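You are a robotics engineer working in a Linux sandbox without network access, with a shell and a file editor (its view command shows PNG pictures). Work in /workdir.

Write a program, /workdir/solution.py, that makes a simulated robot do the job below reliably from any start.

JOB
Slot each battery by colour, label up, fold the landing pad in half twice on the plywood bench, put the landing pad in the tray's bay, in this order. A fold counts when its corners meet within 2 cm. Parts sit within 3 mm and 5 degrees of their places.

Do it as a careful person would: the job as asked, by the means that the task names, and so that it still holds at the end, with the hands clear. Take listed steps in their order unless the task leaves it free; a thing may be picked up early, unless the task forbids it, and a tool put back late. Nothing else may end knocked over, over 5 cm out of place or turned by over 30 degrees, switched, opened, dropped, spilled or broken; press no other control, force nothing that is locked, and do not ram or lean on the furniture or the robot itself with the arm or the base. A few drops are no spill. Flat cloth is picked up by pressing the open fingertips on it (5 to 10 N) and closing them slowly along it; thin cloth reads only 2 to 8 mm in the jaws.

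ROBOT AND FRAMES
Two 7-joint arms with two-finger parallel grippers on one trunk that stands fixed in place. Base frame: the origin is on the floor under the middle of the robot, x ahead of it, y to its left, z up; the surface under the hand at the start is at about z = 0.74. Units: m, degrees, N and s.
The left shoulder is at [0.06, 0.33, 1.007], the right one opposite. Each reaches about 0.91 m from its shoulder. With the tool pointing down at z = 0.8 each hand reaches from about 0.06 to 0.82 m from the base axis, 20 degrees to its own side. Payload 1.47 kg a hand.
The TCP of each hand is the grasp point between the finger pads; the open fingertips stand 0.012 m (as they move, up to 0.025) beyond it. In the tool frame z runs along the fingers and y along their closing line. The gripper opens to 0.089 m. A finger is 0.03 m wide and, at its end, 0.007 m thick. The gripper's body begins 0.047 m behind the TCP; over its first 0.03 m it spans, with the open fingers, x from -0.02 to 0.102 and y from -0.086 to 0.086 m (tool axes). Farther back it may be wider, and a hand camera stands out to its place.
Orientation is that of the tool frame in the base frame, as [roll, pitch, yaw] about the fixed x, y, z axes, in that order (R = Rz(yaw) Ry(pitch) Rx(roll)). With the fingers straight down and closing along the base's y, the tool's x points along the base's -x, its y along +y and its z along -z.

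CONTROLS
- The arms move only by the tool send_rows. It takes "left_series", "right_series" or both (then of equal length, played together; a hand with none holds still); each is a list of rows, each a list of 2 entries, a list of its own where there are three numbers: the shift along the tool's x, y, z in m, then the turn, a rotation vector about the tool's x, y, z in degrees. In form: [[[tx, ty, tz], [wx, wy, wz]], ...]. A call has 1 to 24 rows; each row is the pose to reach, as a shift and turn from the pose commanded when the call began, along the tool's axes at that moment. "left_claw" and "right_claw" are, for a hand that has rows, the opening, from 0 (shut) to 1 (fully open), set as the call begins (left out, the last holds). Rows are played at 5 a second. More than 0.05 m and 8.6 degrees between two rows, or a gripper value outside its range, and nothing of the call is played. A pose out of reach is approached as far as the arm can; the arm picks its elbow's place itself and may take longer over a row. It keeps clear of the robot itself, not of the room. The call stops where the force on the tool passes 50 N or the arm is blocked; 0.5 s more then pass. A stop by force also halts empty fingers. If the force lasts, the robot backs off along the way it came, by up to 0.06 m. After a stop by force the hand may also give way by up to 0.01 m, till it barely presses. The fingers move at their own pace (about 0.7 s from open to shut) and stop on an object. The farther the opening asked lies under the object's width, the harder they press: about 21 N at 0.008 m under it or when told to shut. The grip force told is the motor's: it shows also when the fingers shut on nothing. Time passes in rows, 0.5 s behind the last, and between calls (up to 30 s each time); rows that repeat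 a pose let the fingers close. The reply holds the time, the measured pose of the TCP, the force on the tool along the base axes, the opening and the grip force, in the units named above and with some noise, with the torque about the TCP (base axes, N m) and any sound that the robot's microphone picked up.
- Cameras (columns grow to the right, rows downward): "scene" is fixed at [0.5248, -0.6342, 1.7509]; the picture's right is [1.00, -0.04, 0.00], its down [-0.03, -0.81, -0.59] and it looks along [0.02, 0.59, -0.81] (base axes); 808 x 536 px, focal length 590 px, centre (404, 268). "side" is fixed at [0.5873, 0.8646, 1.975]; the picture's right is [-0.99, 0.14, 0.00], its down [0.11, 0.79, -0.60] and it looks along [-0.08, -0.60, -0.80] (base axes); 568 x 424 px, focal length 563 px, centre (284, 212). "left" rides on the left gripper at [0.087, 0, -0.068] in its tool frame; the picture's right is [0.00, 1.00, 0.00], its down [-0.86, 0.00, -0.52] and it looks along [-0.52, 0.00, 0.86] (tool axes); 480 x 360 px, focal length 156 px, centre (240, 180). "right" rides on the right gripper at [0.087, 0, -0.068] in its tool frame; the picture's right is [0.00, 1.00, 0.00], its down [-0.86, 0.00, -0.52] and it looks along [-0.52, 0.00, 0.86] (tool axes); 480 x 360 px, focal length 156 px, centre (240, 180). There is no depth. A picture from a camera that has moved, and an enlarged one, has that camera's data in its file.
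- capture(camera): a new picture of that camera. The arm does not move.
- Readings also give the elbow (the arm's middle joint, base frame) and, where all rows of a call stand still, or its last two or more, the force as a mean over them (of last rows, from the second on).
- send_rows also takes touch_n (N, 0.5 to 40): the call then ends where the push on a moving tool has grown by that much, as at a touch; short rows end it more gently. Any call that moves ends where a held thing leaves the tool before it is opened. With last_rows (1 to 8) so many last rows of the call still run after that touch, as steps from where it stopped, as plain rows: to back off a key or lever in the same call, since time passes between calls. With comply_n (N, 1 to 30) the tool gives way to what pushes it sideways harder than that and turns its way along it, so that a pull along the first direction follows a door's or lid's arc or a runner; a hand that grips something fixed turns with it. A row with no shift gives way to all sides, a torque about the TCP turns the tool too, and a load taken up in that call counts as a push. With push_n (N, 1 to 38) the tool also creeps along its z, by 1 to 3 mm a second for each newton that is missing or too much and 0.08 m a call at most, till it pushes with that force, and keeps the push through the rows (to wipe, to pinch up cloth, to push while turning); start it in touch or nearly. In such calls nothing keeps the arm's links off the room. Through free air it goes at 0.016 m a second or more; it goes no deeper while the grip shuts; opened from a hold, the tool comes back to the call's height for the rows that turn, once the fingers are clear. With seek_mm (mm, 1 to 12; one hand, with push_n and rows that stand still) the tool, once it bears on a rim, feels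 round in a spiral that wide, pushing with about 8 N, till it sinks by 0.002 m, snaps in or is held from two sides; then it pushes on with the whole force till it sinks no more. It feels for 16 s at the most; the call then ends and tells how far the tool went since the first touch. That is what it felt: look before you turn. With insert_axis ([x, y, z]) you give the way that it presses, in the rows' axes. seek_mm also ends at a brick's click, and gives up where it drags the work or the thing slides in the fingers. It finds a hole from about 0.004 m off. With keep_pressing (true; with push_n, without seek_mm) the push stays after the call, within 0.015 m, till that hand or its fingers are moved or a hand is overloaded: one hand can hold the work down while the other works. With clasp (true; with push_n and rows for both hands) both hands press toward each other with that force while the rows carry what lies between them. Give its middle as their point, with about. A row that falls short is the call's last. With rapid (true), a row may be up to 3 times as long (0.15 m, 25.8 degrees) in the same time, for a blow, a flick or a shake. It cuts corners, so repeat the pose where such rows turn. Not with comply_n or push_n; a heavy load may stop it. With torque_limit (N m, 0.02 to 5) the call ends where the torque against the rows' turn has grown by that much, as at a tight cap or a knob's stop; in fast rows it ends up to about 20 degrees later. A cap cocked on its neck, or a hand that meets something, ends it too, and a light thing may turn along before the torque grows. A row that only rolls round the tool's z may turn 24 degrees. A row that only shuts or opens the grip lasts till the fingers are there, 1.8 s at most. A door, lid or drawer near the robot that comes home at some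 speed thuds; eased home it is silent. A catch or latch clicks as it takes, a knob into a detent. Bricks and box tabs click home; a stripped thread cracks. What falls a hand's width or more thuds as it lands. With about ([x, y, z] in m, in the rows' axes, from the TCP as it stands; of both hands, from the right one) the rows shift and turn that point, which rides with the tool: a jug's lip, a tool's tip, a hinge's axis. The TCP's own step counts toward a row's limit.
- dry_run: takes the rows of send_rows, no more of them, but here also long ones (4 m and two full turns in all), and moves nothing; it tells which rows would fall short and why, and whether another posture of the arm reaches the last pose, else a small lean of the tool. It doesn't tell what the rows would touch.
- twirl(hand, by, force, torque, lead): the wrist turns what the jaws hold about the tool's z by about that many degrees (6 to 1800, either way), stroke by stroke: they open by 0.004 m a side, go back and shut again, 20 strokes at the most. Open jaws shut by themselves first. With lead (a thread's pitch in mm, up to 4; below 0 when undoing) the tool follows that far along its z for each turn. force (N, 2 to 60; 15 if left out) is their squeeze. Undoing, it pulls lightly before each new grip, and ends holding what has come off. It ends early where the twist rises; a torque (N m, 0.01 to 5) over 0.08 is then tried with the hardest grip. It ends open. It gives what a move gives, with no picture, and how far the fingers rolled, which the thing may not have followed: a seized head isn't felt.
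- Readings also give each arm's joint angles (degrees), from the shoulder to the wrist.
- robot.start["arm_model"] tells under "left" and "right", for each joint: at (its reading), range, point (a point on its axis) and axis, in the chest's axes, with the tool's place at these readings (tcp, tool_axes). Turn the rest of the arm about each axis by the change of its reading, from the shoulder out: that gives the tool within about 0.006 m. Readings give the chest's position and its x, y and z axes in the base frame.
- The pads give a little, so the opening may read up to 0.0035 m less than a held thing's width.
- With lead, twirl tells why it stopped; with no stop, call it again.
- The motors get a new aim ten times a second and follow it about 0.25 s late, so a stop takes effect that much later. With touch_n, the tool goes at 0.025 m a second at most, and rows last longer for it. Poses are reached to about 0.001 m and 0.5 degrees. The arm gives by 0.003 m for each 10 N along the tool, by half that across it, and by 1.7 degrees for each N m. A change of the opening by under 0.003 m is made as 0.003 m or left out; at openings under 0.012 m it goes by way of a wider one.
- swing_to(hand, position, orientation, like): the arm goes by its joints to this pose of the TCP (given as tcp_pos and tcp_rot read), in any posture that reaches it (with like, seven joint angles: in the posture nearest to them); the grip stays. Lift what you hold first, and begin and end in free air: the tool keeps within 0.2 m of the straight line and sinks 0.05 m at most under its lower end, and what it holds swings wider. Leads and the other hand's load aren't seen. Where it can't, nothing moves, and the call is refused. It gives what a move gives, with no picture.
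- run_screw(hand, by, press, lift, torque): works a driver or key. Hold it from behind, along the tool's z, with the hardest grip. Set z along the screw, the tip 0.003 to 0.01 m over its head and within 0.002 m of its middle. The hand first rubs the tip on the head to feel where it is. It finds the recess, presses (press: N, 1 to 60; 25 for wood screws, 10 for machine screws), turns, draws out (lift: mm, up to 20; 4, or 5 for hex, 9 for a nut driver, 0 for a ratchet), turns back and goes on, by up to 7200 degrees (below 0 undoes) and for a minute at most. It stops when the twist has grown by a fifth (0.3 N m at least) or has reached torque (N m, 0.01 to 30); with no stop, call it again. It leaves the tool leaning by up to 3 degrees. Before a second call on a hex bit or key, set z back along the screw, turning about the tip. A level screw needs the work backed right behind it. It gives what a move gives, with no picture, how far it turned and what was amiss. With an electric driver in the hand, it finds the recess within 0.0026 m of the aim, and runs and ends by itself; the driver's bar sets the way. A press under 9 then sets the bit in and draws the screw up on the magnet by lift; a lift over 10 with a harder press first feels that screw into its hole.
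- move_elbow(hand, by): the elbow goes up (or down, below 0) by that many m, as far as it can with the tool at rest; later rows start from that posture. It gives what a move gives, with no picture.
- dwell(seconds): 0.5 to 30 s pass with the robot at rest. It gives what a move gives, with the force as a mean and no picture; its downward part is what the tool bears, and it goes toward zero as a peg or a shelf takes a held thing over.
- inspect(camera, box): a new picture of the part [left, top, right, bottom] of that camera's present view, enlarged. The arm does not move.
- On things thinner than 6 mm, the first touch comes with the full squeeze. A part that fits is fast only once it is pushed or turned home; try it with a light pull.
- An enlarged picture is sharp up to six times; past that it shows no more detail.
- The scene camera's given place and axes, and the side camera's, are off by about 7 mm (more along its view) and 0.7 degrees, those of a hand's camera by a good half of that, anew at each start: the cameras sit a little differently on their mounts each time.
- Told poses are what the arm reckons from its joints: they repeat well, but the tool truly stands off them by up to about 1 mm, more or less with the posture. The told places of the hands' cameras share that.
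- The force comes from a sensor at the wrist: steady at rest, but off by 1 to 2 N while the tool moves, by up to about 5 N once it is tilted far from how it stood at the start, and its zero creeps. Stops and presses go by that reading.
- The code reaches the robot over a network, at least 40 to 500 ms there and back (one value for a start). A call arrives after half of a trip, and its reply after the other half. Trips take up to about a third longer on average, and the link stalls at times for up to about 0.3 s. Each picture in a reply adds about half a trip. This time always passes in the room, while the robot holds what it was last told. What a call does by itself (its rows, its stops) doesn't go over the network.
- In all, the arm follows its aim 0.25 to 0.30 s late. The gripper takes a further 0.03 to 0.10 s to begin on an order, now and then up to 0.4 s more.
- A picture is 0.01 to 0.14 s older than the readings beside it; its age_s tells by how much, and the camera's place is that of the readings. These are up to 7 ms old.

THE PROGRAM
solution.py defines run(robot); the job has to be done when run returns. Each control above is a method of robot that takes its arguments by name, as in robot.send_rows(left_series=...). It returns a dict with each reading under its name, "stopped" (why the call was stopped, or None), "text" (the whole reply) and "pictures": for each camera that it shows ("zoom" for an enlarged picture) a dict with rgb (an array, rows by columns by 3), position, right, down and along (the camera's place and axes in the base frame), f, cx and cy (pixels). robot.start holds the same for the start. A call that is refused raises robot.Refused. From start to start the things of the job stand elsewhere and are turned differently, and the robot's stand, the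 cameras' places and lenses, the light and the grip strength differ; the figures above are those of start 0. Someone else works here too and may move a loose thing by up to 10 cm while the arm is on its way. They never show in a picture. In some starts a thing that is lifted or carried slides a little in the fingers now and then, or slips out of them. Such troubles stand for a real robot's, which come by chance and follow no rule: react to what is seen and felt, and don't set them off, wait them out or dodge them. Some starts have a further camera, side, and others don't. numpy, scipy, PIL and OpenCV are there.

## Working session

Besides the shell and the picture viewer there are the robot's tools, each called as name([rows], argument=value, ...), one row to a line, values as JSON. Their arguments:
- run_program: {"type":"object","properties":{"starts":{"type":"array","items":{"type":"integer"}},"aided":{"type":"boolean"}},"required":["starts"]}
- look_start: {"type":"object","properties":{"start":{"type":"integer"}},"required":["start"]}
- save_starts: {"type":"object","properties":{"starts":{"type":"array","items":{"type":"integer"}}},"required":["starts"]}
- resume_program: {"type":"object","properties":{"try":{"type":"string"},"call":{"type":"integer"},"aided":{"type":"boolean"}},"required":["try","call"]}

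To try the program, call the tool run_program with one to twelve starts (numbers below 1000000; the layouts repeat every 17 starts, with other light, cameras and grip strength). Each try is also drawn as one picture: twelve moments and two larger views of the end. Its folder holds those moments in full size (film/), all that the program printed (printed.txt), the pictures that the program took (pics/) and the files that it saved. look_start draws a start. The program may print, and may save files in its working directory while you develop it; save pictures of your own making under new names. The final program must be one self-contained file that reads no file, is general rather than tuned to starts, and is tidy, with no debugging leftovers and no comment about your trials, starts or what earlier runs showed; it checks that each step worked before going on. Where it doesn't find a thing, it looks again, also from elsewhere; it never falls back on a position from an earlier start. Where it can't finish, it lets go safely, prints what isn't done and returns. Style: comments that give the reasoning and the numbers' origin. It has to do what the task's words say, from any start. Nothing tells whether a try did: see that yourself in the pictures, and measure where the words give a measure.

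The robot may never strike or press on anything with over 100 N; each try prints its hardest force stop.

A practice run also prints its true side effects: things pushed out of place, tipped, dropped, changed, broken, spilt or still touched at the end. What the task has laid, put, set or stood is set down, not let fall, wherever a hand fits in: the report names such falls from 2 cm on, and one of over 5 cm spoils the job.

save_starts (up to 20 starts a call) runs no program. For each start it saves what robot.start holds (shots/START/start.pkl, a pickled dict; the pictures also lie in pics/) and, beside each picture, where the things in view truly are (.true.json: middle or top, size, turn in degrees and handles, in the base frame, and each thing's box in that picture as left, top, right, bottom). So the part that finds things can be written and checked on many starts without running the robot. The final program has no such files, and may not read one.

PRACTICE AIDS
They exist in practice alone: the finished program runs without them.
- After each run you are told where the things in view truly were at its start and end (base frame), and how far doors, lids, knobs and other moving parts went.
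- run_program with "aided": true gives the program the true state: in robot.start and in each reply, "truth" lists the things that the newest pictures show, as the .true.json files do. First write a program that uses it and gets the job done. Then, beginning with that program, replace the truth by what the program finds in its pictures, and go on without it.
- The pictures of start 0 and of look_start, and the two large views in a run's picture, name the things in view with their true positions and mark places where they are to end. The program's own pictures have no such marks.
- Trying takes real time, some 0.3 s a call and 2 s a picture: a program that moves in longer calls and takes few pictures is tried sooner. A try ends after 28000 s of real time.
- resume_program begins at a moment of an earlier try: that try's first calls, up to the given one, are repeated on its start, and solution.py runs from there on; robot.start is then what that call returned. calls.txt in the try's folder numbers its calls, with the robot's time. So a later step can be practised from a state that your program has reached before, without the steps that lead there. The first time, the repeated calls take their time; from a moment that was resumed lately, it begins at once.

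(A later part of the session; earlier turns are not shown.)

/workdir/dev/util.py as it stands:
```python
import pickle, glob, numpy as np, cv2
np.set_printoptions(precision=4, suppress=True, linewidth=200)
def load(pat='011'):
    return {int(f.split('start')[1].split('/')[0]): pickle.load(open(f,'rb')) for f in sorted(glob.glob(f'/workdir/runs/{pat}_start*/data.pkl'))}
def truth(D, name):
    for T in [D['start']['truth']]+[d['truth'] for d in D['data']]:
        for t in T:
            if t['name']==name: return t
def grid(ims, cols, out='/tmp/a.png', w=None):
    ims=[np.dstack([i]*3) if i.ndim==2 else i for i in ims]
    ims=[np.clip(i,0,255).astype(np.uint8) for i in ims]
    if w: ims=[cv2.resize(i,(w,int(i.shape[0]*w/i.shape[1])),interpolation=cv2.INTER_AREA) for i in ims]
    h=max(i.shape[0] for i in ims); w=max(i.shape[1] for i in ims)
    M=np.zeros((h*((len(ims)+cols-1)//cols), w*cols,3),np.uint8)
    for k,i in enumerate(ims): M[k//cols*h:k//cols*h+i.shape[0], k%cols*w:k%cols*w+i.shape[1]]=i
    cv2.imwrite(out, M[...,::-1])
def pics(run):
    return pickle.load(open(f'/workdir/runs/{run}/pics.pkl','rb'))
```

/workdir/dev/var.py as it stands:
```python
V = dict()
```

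View /tmp/a.png

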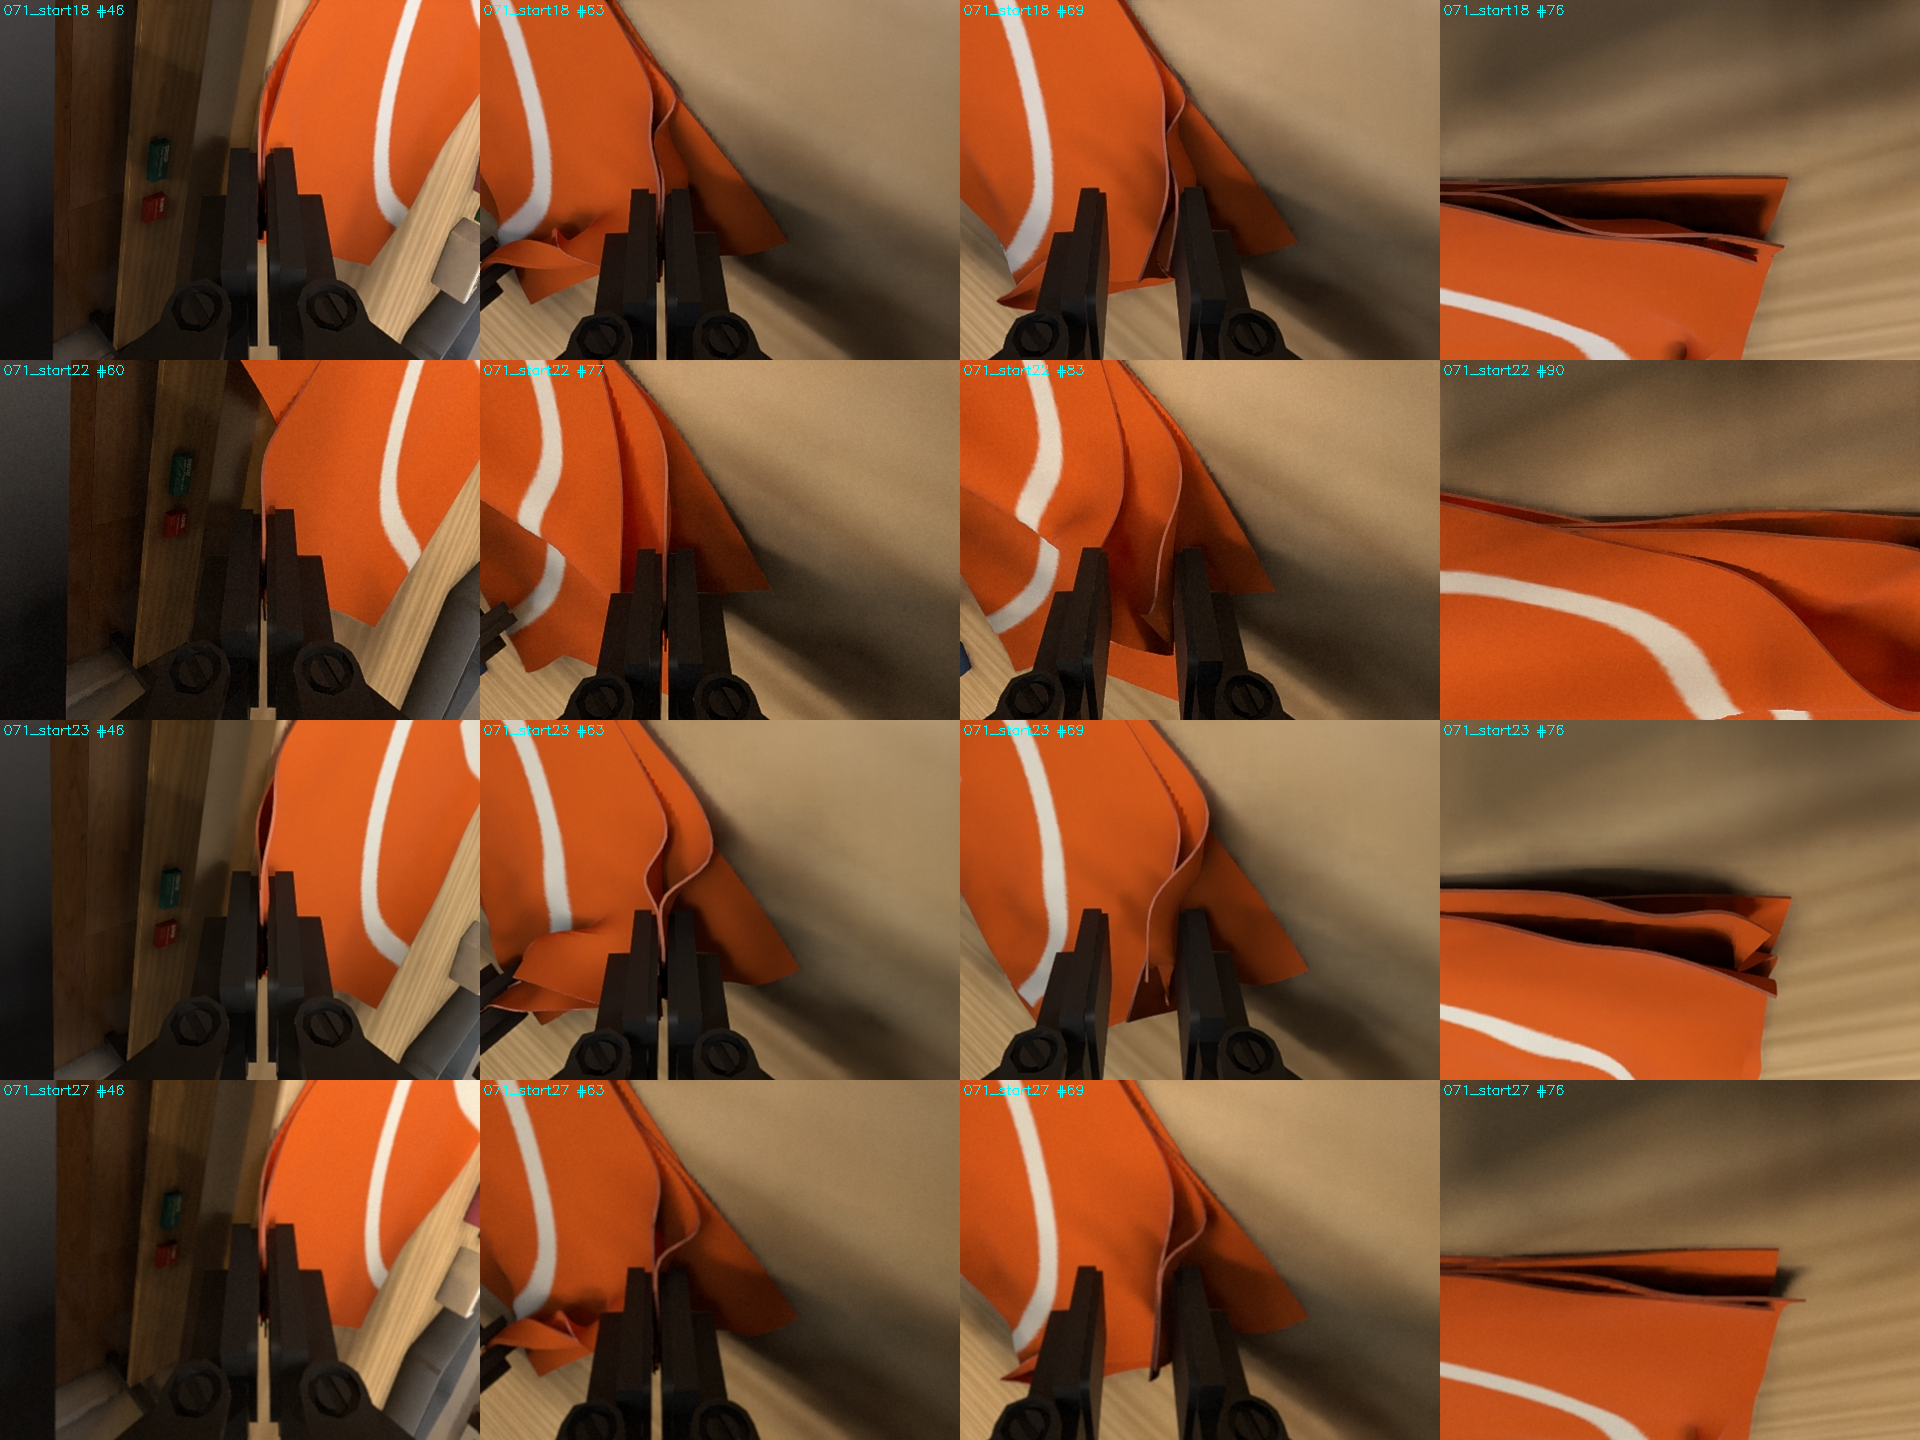

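```bash
cd /workdir && rm -f /tmp/a.png && python - <<'E'
import sys; sys.path[:0]=['/workdir/dev','/workdir']
from util import *
P=pics('071_start22')
ims=[P[n]['pic']['rgb'] for n in (27,28,41,42)]
ims=[cv2.resize(i,(400,300),interpolation=cv2.INTER_AREA) for i in ims]
import glob
for f in sorted(glob.glob('runs/071_start22/film/*'))[1:5]:
    ims.append(cv2.resize(cv2.imread(f)[...,::-1],(400,300),interpolation=cv2.INTER_AREA))
grid(ims,4)
E
```

```text
(no output)
```

View /tmp/a.png

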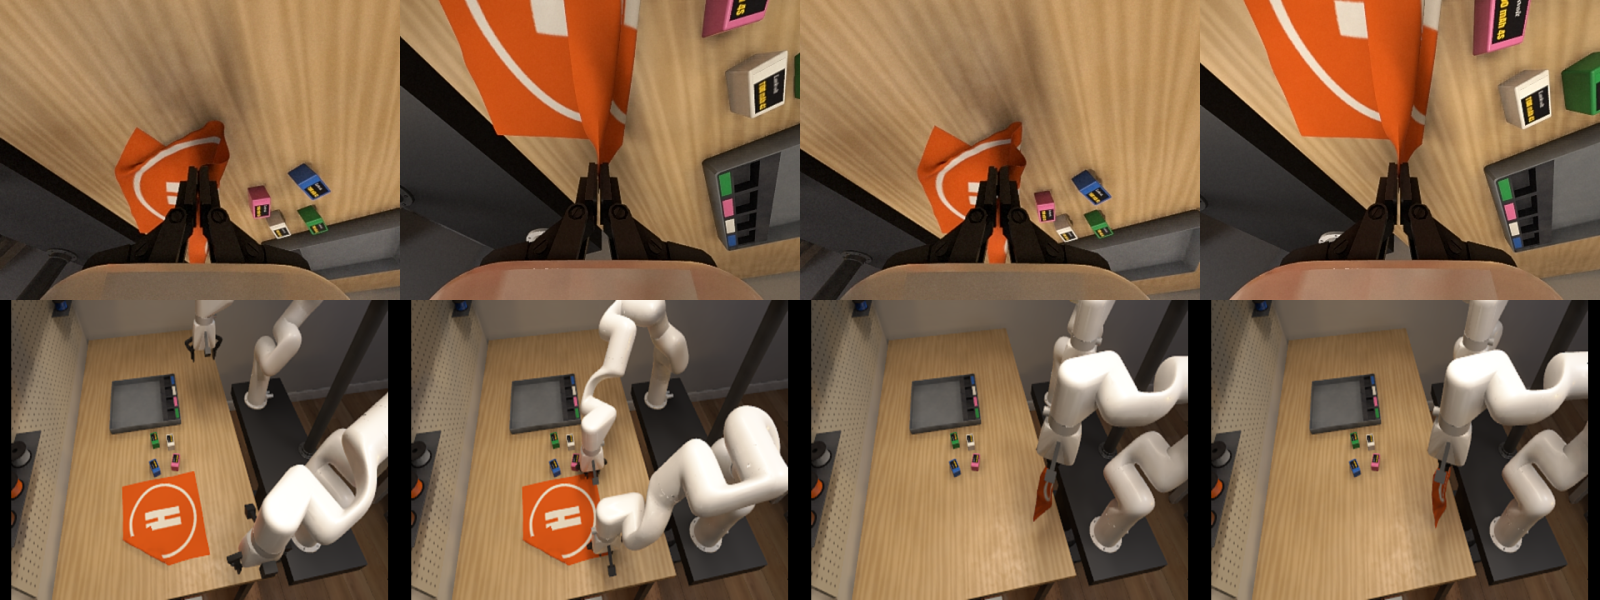

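```bash
cd /workdir; ls; ls dev src; wc -l src/*.py; cat build.sh dev/v.sh; cat src/a_head.py src/f_main.py
```

```text
build.sh
dev
log.txt
pics
runs
shots
solution.py
src
start0
dev:
a1.py
a2.py
a3.py
a4.py
a5.py
b1.py
b2.py
b3.py
base.py
c1.py
e1.py
e2.py
e3.py
e4.py
e5.py
e6.py
e7.py
e_pad_onehand.txt
e_pad_v2.txt
e_pad_v3.txt
e_pad_v4.txt
k.py
last.py
lay.py
mk.py
mont.py
ov.py
p0.py
pl.sh
ps.sh
show.py
trace.py
util.py
v.sh
v0.py
var.py
wrap.py
x1.py
x2.py
x3.py
x4.py
y0.py
y1.py
y2.py
y3.py
y4.py
y5.py
y6.py
y7.py
y8.py
y8d.py
y9.py
z1.py
z2.py
z3.py
z4.py
z5.py
zs.sh
zz.sh

src:
a_head.py
b_vision.py
c_arms.py
d_packs.py
e_pad.py
f_main.py
   41 src/a_head.py
  230 src/b_vision.py
  178 src/c_arms.py
  294 src/d_packs.py
  467 src/e_pad.py
   12 src/f_main.py
 1222 total
#!/bin/bash
# build.sh final | dev [extra.py...]
cd /workdir
if [ "$1" = final ]; then cat src/*.py > solution.py; else shift; cat src/*.py "$@" dev/wrap.py dev/trace.py > solution.py; fi
cd /tmp && python -c "import sys; sys.path.insert(0,'/workdir'); import solution"
#!/bin/bash
cd /workdir; echo "V = dict($2)" > dev/var.py; ./build.sh dev dev/y0.py dev/k.py $(for f in ${1//,/ }; do echo dev/$f.py; done) dev/var.py
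"""Slot the flight packs by colour, fold the landing pad twice, lay it in the tray's bay.

Lengths are in m and angles in degrees, in the base frame. All places come from the two hand
cameras; the constants are sizes of the things and of the robot.
"""
from collections import namedtuple
from itertools import product

import cv2
import numpy as np
from scipy.ndimage import gaussian_filter1d
from scipy.optimize import least_squares
from scipy.spatial.transform import Rotation

# The robot, from its data sheet.
BENCH = 0.74
SHOULDER = {"left": np.array([0.06, 0.33]), "right": np.array([0.06, -0.33])}
SIDE = {"left": 1, "right": -1}
FULL_OPENING = 0.089
CAMERA_ON_TOOL = np.array([0.087, 0.0, -0.068])
TOOL_DOWN = Rotation.from_euler("xyz", [180, 0, 180], degrees=True)
TIP = 0.025      # nearly shut fingertips stand this far beyond the TCP
WRIST = 0.247    # from the TCP back to the wrist's middle
REACH = 0.69     # from a shoulder, tool straight down at the bench, less 2 cm to spare

# The things, as measured in plan views.
PACK = np.array([0.062, 0.034, 0.033])
LABEL_OFFSET = 0.0056                       # from the pack's middle, along it
FOAM = BENCH + 0.030                        # top of the foam, on which the colour strips lie
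POCKET_FLOOR = BENCH + 0.016
BAY_FLOOR = BENCH + 0.004
TRAY_RIM = BENCH + 0.036
SLOT_Y = 0.074 * np.array([1.5, 0.5, -0.5, -1.5])
POCKET_X = 0.031                            # tray frame: origin amid the strips, x to the bay
TRAY_X, TRAY_Y = (-0.016, 0.344), (-0.155, 0.155)


class Unfinished(Exception):
    """A step that could not be made to work."""




def run(robot):
    arms = Arms(robot)
    try:
        arms.swing("left", hand_pose((0.36, 0.45), 1.0, 90))
        tray = slot_packs(arms, find_tray(arms))
        near = fold_to_right(arms, fold_toward_robot(arms, hem_place(arms)))
        stow_pad(arms, tray, near)
        arms.park("right")
    except Unfinished as trouble:
        print("Not done:", trouble)
```

```bash
cd /workdir; cat src/e_pad.py
```

```text
# ---------------------------------------------------------------- the landing pad

Outline = namedtuple("Outline", "points middle size turn area")

PAD = 0.33
PINCH = 0.04            # opening for a pinch; wider ones bunch the cloth and jam in the jaws
ONE_PLY = 0.0008        # empty jaws read 0, and about 2 mm for each ply
ON_CLOTH = BENCH + 0.11  # a hand at this height is well clear of the lying pad
# Places of the left camera, 0.38 m over the bench, from which to see the pad's near edge.
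PAD_SURVEY = [(0.68, 0.2), (0.6, 0.3), (0.7, 0.38), (0.68, 0.02), (0.5, 0.15)]
# The hanging pad is drawn away from the robot as it touches down (x, z of the hands), so that
# its hem trails flat and isn't folded under; then the hands come back over the lying part.
HANG = (-0.03, 1.12)
DRAPE = [(-0.01, 1.09), (0.11, 1.035), (0.29, 0.855), (0.23, 0.875), (0.18, 0.87)]
SKEW = -30


def unit(heading):
    return np.array([np.cos(np.radians(heading)), np.sin(np.radians(heading))])


def frame(turn):
    """Rows: the directions ahead and to the left, turned by some degrees."""
    return np.array([unit(turn), unit(turn + 90)])


def turn_of(left, right):
    """By how much the line between two points is turned from the base's y axis."""
    return np.degrees(np.arctan2(*(left - right)[::-1])) - 90


def outline_in(view, floor=BENCH):
    """The largest orange patch, laid on a floor; None if there is none."""
    rgb, points = view.plan(np.array([0, 0, floor + 0.001, 0, 0]), (0.17, 1.0), (-0.8, 0.7), 0.0015)
    # The chroma of plywood is about (0.2, -0.35), of the dark floor (0.5, -0.8), of the pad
    # (0.9, -1.2), which glare can pale.
    c, red = chroma(rgb), rgb[..., 0]
    orange = (c[..., 0] > np.interp(red, (90, 140), (0.72, 0.52))) & (c[..., 1] < -0.55) & (red > 75)
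    white = (c[..., 1] > -0.16) & (rgb[..., 2] > 135)
    # No white print is over 45 mm from orange; growing the mask bridges its blurred border.
    mask = np.uint8(orange | white & (cv2.dilate(np.uint8(orange), np.ones((61, 61))) > 0))
    parts = cv2.connectedComponents(cv2.dilate(mask, np.ones((7, 7))))[1] * mask
    counts = np.bincount(parts.ravel(), minlength=2)[1:]
    if counts.max() < 200:
        return None
    points = points[parts == 1 + counts.argmax()][:, :2]
    hull = cv2.convexHull(points.astype(np.float32))
    middle, _, angle = cv2.minAreaRect(hull)
    turn = wrapped(angle, 90)
    return Outline(points, np.array(middle), np.ptp(points @ frame(turn).T, axis=0), turn,
                   cv2.contourArea(hull))


def corner(outline, heading):
    return outline.points[np.argmax(outline.points @ unit(heading))]


def corner_near(arms, hand, expected, heading, floor=BENCH):
    """A corner of the pad, in an enlarged picture; None if it isn't about where expected."""
    outline = outline_in(arms.look(hand, np.r_[expected, floor], 0.05), floor)
    if outline is not None:
        near = outline.points[np.abs(outline.points - expected).max(axis=1) < 0.045]
        if len(near):
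            seen = corner(outline._replace(points=near), heading)
            if np.linalg.norm(seen - expected) < 0.025:
                return seen
    return None


def has_shape(outline, size):
    """A full rectangle of this size. Corners 2 cm apart would widen it by 1 cm or more."""
    return (np.abs(np.sort(outline.size) - np.sort(size)).max() < 0.025
            and outline.area > 0.85 * np.prod(outline.size))


def look_down(arms, hand, near, yaw, floor=BENCH):
    """The folded pad's outline, seen from straight above; searched for if it isn't near."""
    for spot in [near] + [np.subtract(place, (0.08, 0)) for place in PAD_SURVEY]:
        for _ in range(3):
            # The camera sees 40 degrees toward the fingers but only 18 the other way.
            place = np.r_[np.minimum(spot - 0.06 * unit(yaw), (0.76, 1)), BENCH + 0.33]
            arms.travel(hand, within_reach(hand, camera_at(place, yaw)), ON_CLOTH,
                        opening=FULL_OPENING)
            outline = outline_in(arms.look(hand), floor)
            if outline is None:
                break
            if np.linalg.norm(outline.middle - spot) < 0.04:
                return outline
            spot = outline.middle
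    raise Unfinished("I can't find the landing pad")


def press(arms, poses, width, force, rows=3):
    """Set the opening while the fingertips keep pressing on the cloth, at the poses' places."""
    paths = {}
    for hand, pose in poses.items():
        rise = tips_at(width) - tips_at(arms.width(hand))
        paths[hand] = [at_height(pose, arms.aims[hand][2] + rise)] * rows
    arms.play(paths, dict.fromkeys(poses, width), push_n=force)
    for hand in poses:
        arms.aims[hand][2] = arms.pose(hand)[2]


def tips_at(opening):
    """The fingers swing on links, so their tips go farther from the TCP as they close."""
    return np.interp(opening, (0.03, 0.06, FULL_OPENING), (TIP, 0.021, 0.013))


def pinch(arms, poses, opening, sweep=(0.0, 0.0), floor=BENCH, wad=0.0065):
    """Press the open fingertips on the cloth with 7 N and close them slowly.

    Meanwhile the hands shift by sweep: half the opening keeps one finger where it is. There is no
    step between 14 mm and shut, because the jaws reach narrow openings by way of wider ones.
    """
    arms.go({hand: [at_height(pose, floor + tips_at(opening) + 0.005)]
             for hand, pose in poses.items()}, step=0.02, openings=dict.fromkeys(poses, opening))
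    for width in np.r_[np.linspace(opening, 0.014, 1 + int(np.ceil((opening - 0.014) / 0.012))), 0]:
        shift = np.r_[np.multiply(sweep, 1 - width / opening), np.zeros(4)]
        ends = {hand: pose + shift for hand, pose in poses.items()}
        press(arms, ends, width, 7, rows=3 if width in (opening, 0) else 1)
    ease_jams(arms, ends, wad)


def ease_jams(arms, poses, wad):
    """Jaws that stop on a wad hold only the plies in it. Eased and shut again, they flatten it."""
    for _ in range(3):
        jammed = {hand: pose for hand, pose in poses.items() if arms.width(hand) > wad}
        if jammed:
            press(arms, jammed, 0.014, 3, rows=2)
            press(arms, jammed, 0, 3)


def pat(arms, hand, xy, yaw, floor=BENCH):
    """Press the cloth flat at one place. Its plies rub, so it mostly stays down."""
    pose = leaned(hand, hand_pose(xy, floor + TIP, yaw))
    arms.travel(hand, at_height(pose, pose[2] + 0.035), pose[2] + 0.06, opening=0)
    arms.move(hand, pose, step=0.006, touch_n=3)
    arms.move(hand, at_height(pose, pose[2] + 0.06), step=0.02)


def leaned(hand, pose):
    """The pose, leaned about the fingertips just as far as the arm needs to reach it."""
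    heading = np.degrees(np.arctan2(*(pose[:2] - SHOULDER[hand])[::-1]))
    for lean in range(0, 40, 2):
        result = np.r_[pose[:4], leaning(lean, heading)]
        result[:3] += (0, 0, -TIP) - attitude(result).apply([0, 0, TIP])
        if overreach(hand, result) < 0:
            break
    return result


def abreast(left, right, z):
    """Both hands over two points, jaws closing across the line between them, cameras leftward."""
    turn = turn_of(left, right)
    return {"left": hand_pose(left, z, 270 + turn), "right": hand_pose(right, z, turn - 90)}


def follow(arms, stations, step=0.025, **options):
    return arms.go({hand: [poses[hand] for poses in stations] for hand in SIDE}, step, **options)


def grips_at(corners, ahead, inward, z):
    """Both hands' poses, ahead of two corners (one distance for each hand) and inward of them."""
    x, y = frame(turn_of(*corners))
    return abreast(corners[0] + ahead[0] * x - inward * y, corners[1] + ahead[1] * x + inward * y, z)


def near_corners(arms):
    """The left and the right end of the spread pad's edge toward the robot."""
    for place in PAD_SURVEY:
        arms.travel("left", camera_at(np.r_[place, BENCH + 0.38], 180), 1.0, opening=FULL_OPENING)
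        outline = outline_in(arms.look("left"))
        if outline is not None:
            corners = corner(outline, 135), corner(outline, -135)
            if abs(np.linalg.norm(np.subtract(*corners)) - PAD) < 0.025:
                return corners
    raise Unfinished("I can't make out the landing pad's corners")


def draw_nearer(arms, corners):
    """Slide the pad toward the right arm by its right corner, along its diagonal to keep it flat."""
    heading = turn_of(*corners) - 135
    pose = hand_pose(corners[1] - 0.03 * unit(heading), BENCH + TIP + 0.004, 180)
    arms.travel("left", pose, ON_CLOTH, opening=0)
    arms.play({"left": [pose] * 3}, push_n=5)
    arms.aims["left"][2] = arms.pose("left")[2]
    arms.move("left", arms.aims["left"] + np.r_[0.1 * unit(heading), np.zeros(4)], step=0.01,
              push_n=5)
    arms.move("left", at_height(arms.pose("left"), ON_CLOTH))


def both_hold(arms):
    return min(arms.width(hand) for hand in SIDE) > ONE_PLY


def release(arms, hands, opening=0.035):
    """Let go of cloth that lies just under the fingertips, and lift the hands off it."""
    arms.play({hand: [arms.aims[hand]] * 3 for hand in hands}, dict.fromkeys(hands, opening))
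    arms.go({hand: [at_height(arms.aims[hand], ON_CLOTH)] for hand in hands}, step=0.02)


def take_near_corners(arms):
    """Pinch both near corners and lift them a little. Returns how far apart the hands are."""
    for _ in range(6):
        corners = near_corners(arms)
        if overreach("right", hand_pose(corners[1], BENCH + TIP, 0)) > -0.02:
            draw_nearer(arms, corners)
            continue
        follow(arms, [grips_at(corners, (0, 0), 0, z) for z in (0.9, 0.83)], 0.04,
               openings=dict.fromkeys(SIDE, PINCH))
        turn = turn_of(*corners)
        corners = [corner_near(arms, hand, expected, turn + 135 * SIDE[hand])
                   for hand, expected in zip(SIDE, corners)]
        if not any(seen is None for seen in corners):
            # The outer finger stands on the bench and scoops the edge up; the fingers' sides
            # are flush with the pad's sides.
            poses = grips_at(corners, (0.015, 0.015), IN1, 0.8)
            follow(arms, [poses])
            pinch(arms, poses, PINCH)
            follow(arms, [poses], 0.02)
            if both_hold(arms):
                return np.linalg.norm(poses["left"][:2] - poses["right"][:2])
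            follow(arms, [grips_at(corners, (0.015, 0.015), IN1, BENCH + 0.03)], 0.01)
            release(arms, SIDE)
        arms.park("right")
    raise Unfinished("I can't pick up the landing pad")


def drape(arms, station):
    """Hang the held cloth up and lay its lower half on the bench. Returns each camera's outline."""
    follow(arms, [station(*HANG)], 0.035)
    arms.robot.dwell(seconds=1)
    follow(arms, [station(*place) for place in DRAPE])
    outlines = [outline_in(arms.look(hand)) for hand in SIDE]
    if None in outlines or not both_hold(arms):
        raise Unfinished("the landing pad slipped")
    return outlines


def stations_from(hem, turn, span):
    """Both hands' poses, as a function of how far they are ahead of a hem and how high."""
    x, y = frame(turn)

    def station(ahead, z):
        poses = abreast(hem + ahead * x + span / 2 * y, hem + ahead * x - span / 2 * y, z)
        return {hand: leaned(hand, pose) for hand, pose in poses.items()}
    return station


def bench_edge(arms):
    """The x of the bench's near edge, before the middle of the robot."""
    arms.travel("right", camera_at(np.array([0.3, -0.02, BENCH + 0.3]), -90), HOVER)
    view = arms.look("right", np.array([0.27, -0.07, BENCH]), (0.11, 0.04))
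    rgb, points = view.plan(np.array([0, 0, BENCH, 0, 0]), (0.17, 0.37), (-0.1, -0.04), 0.001)
    arms.park("right")
    # Floor and stand are less than half as bright as plywood.
    profile = np.nanmedian(rgb[..., 1], axis=1)
    return points[np.flatnonzero(profile < 0.65 * np.nanmedian(profile[-40:])).max(initial=0), 0, 0]


def side_line(outline, edge, near, heading):
    """A point and the direction of the outline's side that faces a heading, near a point.

    Only what lies on the bench counts: cloth beyond its edge droops, and seems displaced.
    """
    out, along = frame(heading)
    points = outline.points[outline.points[:, 0] > edge + 0.002] - near
    points = points[np.abs(points @ along) < 0.035]
    bins = np.floor(points @ along / 0.005)
    rim = np.array([points[bins == k][np.argmax(points[bins == k] @ out)] for k in np.unique(bins)])
    rim = rim[rim[:, 0] + near[0] > edge + 0.006]
    return near + np.median(rim @ out) * out


def lower_corners(outlines, edge):
    """The left and right corner of the draped pad's lying hem."""
    # The held part is in the air and seems wider than it is; 150 degrees picks the lying corner.
    left, right = corner(outlines[0], SKEW + 150), corner(outlines[1], SKEW - 150)
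    turn = turn_of(left, right)
    for _ in range(2):
        on_hem = side_line(outlines[1], edge, left - 0.22 * unit(turn + 90), turn + 180)
        turn = turn_of(left, on_hem)
    return np.array([left, left - (PAD - 0.001) * unit(turn + 90)])


def fold_toward_robot(arms, edge):
    """The first fold. Returns the corners of the strip's hem.

    The pad is hung up by its near corners, which also lets a turned-over corner fall open, draped
    on the bench, and the held corners are laid on the other two. The right pair of corners is to
    jut out over the bench's edge, where the second fold can take it by its faces.
    """
    span = take_near_corners(arms)
    hem = np.array([edge - JUT - 0.004, -0.03]) + PAD / 2 * unit(SKEW + 90)
    for _ in range(4):
        corners = lower_corners(drape(arms, stations_from(hem, SKEW, span)), edge)
        miss = edge - JUT - corners[1][0]
        if abs(miss) < JUT_TOL:
            break
        hem[0] += 0.7 * miss
        station = stations_from(hem, SKEW, span)
        follow(arms, [station(0.12, 1.0)])
    inward = (PAD - span) / 2 - 0.003
    # The pinched hem stands up in the jaws, and falls out ahead of them as they open.
    ahead = np.array(LAND1)
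    follow(arms, [grips_at(corners, ahead + 0.03, inward, 0.82),
                  grips_at(corners, ahead, inward, 0.79)])
    follow(arms, [grips_at(corners, ahead, inward, BENCH + TIP + 0.017)], 0.006)
    release(arms, SIDE)
    return corners


def slanted(tip, heading, yaw, width, slant):
    """The left hand leaning toward a heading, with its lower finger's pad ending at tip."""
    pose = hand_pose(tip, tip[2], yaw, leaning(slant, heading))
    upward = np.sign(attitude(pose).apply([0, 1, 0])[2])
    pose[:3] += attitude(pose).apply([0, upward * width / 2, -tips_at(width)])
    return pose


def take_jutting_corners(arms, tip, turn, edge):
    """Take the two corners that jut out at tip by their faces. Returns how deep they lie."""
    heading = turn + 45
    inward = unit(heading)

    def pose(back, height, slant, width=W2):
        root = tip + (edge - tip[0]) / inward[0] * inward
        return slanted(np.r_[root - back * inward, BENCH + height], heading, heading - 90, width,
                       slant)

    arms.travel("left", pose(0.04, 0.03, 28), ON_CLOTH, opening=W2)
    seen = corner_near(arms, "left", tip, heading + 180, BENCH - 0.005)
    tip = tip if seen is None else seen
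    jut = (edge - tip[0]) / inward[0]
    arms.move("left", pose(jut + 0.01, 0.004, 28), pose(jut - 0.006, -0.024, 28), step=0.01)
    arms.move("left", pose(jut - 0.007, -0.005, 35), pose(jut - 0.012, 0.006, 45),
              pose(0.001, 0.003, 45), step=0.005)
    for width in (0.04, 0.02, 0):
        arms.play({"left": [pose(0.001, 0.003, 45, width)] * 2}, {"left": width})
    return jut


def fold_to_left(arms, corners, edge):
    """The second fold: the strip's right end is laid on its left end. Returns the pad's middle."""
    turn = turn_of(*corners)
    x, y = frame(turn)
    spine_end = corners[1] + (PAD / 2 - 0.008) * x
    arms.travel("right", hand_pose(spine_end - 0.015 * x + 0.015 * y, 0.83, turn - 180), ON_CLOTH,
                opening=PINCH)
    depth = take_jutting_corners(arms, corners[1], turn, edge)
    seen = corner_near(arms, "right", spine_end, turn - 45)
    spine_end = spine_end if seen is None else seen
    grip = hand_pose(spine_end - 0.016 * x + 0.015 * y, 0.8, turn - 180)
    arms.move("right", grip)
    pinch(arms, {"right": grip}, PINCH, PINCH / 2 * y)
    first, target, inward = dict(arms.aims), corners[0], unit(turn - 45)

    def landing(back, height, width=0.004):
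        root = target + (depth + LAND2[0]) * inward + LAND2[1] * x + LAND2[2] * y
        return slanted(np.r_[root - back * inward, BENCH + height], turn - 45, turn + 45, width, SLANT)

    def station(part, rise):
        last = {"left": landing(0, 0.033),
                "right": hand_pose(target + (grip[:2] - corners[1]) @ x * x - LAND3 * y,
                                   BENCH + TIP + 0.035, turn - 180)}
        return {hand: first[hand] + part * (last[hand] - first[hand]) + (0, 0, rise, 0, 0, 0)
                for hand in SIDE}

    follow(arms, [station(0.05, 0.03), station(0.25, 0.075), station(0.5, 0.085),
                  station(0.75, 0.06)], 0.02)
    seen = corner_near(arms, "left", target, turn + 135)
    target = target if seen is None else seen
    follow(arms, [station(1, 0)], 0.02)
    follow(arms, [{"left": landing(0, RZ), "right": station(1, -0.013)["right"]}], 0.006)
    note(arms, "landed")
    release(arms, ["right"])
    arms.play({"left": [landing(0, RZ, width) for width in (0.012, 0.02, 0.02)]}, {"left": 0.02})
    note(arms, "opened")
    arms.move("left", landing(0.04, RZ + 0.055, 0.02), step=0.01)
    return target + PAD / 4 * (x - y)


def take_spine(arms, near, floor):
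    """Pinch the middle of the second crease. Returns the pad's outline before the pinch.

    The inner finger pins the pad while the outer one sweeps all the layers up against it.
    """
    hand, opening = "right", W3
    for attempt in range(6):
        outline = look_down(arms, hand, near, -180, floor)
        near, (x, y) = outline.middle, frame(outline.turn)
        if attempt == 0 and not has_shape(outline, (PAD / 2, PAD / 2)):
            raise Unfinished("the landing pad doesn't lie as it should after the second fold")
        along = near @ x + (-0.007, 0.008, -0.02)[attempt % 3]

        def grip(seen):
            edge = (seen.points[np.abs(seen.points @ x - along) < 0.015] @ y).max(initial=-1)
            return hand_pose(along * x + (edge + OUT2 - opening / 2) * y, floor + 0.08,
                             outline.turn - 180)

        arms.travel(hand, grip(outline), ON_CLOTH, opening=opening)
        close = outline_in(arms.look(hand, np.r_[grip(outline)[:2] + 0.03 * x, floor], 0.07), floor)
        if close is None or np.linalg.norm(
                corner(close, outline.turn + 45) - corner(outline, outline.turn + 45)) > 0.02:
            continue
        pose = grip(close)
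        arms.move(hand, at_height(pose, floor + 0.06))
        pinch(arms, {hand: pose}, opening, -y * opening / 2, floor, 0.0085)
        low = arms.aims[hand]
        arms.move(hand, low + np.r_[-0.005 * y, 0.035, np.zeros(3)], step=0.015)
        if arms.width(hand) > ONE_PLY:
            return outline
        # Opening toward the edge strokes the cloth flat again.
        low = at_height(low, floor + TIP + 0.006)
        arms.move(hand, low, step=0.015)
        arms.move(hand, low + np.r_[opening * y, np.zeros(4)], step=0.01, opening=0.03)
    raise Unfinished("I can't get hold of all the landing pad's layers")


def lay_in_bay(arms, tray, near, floor=BENCH):
    """Carry the pad by its spine, and draw it into the bay so that it trails flat."""
    pad = take_spine(arms, near, floor)
    x, y = frame(tray.pose[3])
    start = arms.aims["right"]
    hanging = PAD / 2 - (W3 - OUT2)
    touch = BAY_FLOOR + TIP + hanging
    # High enough to clear the slotted packs, whose tops are 49 mm over the bench, by 35 mm.
    high = BENCH + 0.049 + 0.035 + TIP + hanging + 0.01
    yaw = tray.pose[3] - 180
    end = point_on(tray.pose, BAY_X)[:2] + (start[:2] - pad.middle) @ unit(pad.turn) * x
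    end += (PAD / 4 - W3 / 2) * y

    def station(to_go, z):
        return leaned("right", hand_pose(end - to_go * y, z, yaw))

    arms.move("right", hand_pose(start[:2] - 0.6 * hanging * unit(pad.turn + 90), high, yaw),
              step=0.02)
    arms.move("right", station(0.17, high), step=0.03)
    arms.move("right", station(0.17, touch + 0.025), station(0.1, touch - 0.015),
              station(0.02, 0.8), station(0, 0.782), step=0.02)
    release(arms, ["right"])


def lies_in_bay(tray, outline):
    x, y = ((outline.points - tray.pose[:2]) @ frame(tray.pose[3]).T).T
    return np.abs(x - BAY_X).max() < BAY[0] / 2 and np.abs(y).max() < BAY[1] / 2


def stow_pad(arms, tray, near):
    floor = BENCH
    for _ in range(3):
        tray = refind_tray(arms, tray)
        lay_in_bay(arms, tray, near, floor)
        tray = refind_tray(arms, tray)
        pad = look_down(arms, "right", point_on(tray.pose, BAY_X)[:2], -180, BAY_FLOOR)
        if lies_in_bay(tray, pad):
            x, y = frame(pad.turn)
            pat(arms, "right", corner(pad, pad.turn - 135) + 0.012 * (x + y), -180, BAY_FLOOR)
            return tray
        near = pad.middle
    raise Unfinished("the landing pad isn't in the bay")


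IN1, JUT, JUT_TOL, SLANT, W2 = 0.015, 0.018, 0.005, 35, 0.065
LAND1, LAND2, LAND3, RZ, OUT2, W3 = (0.025, 0.021), (0.005, 0, -0.004), 0.04, 0.017, 0.007, 0.065
BAY_X, BAY = 0.208, (0.264, 0.302)
def note(arms, tag): pass
```

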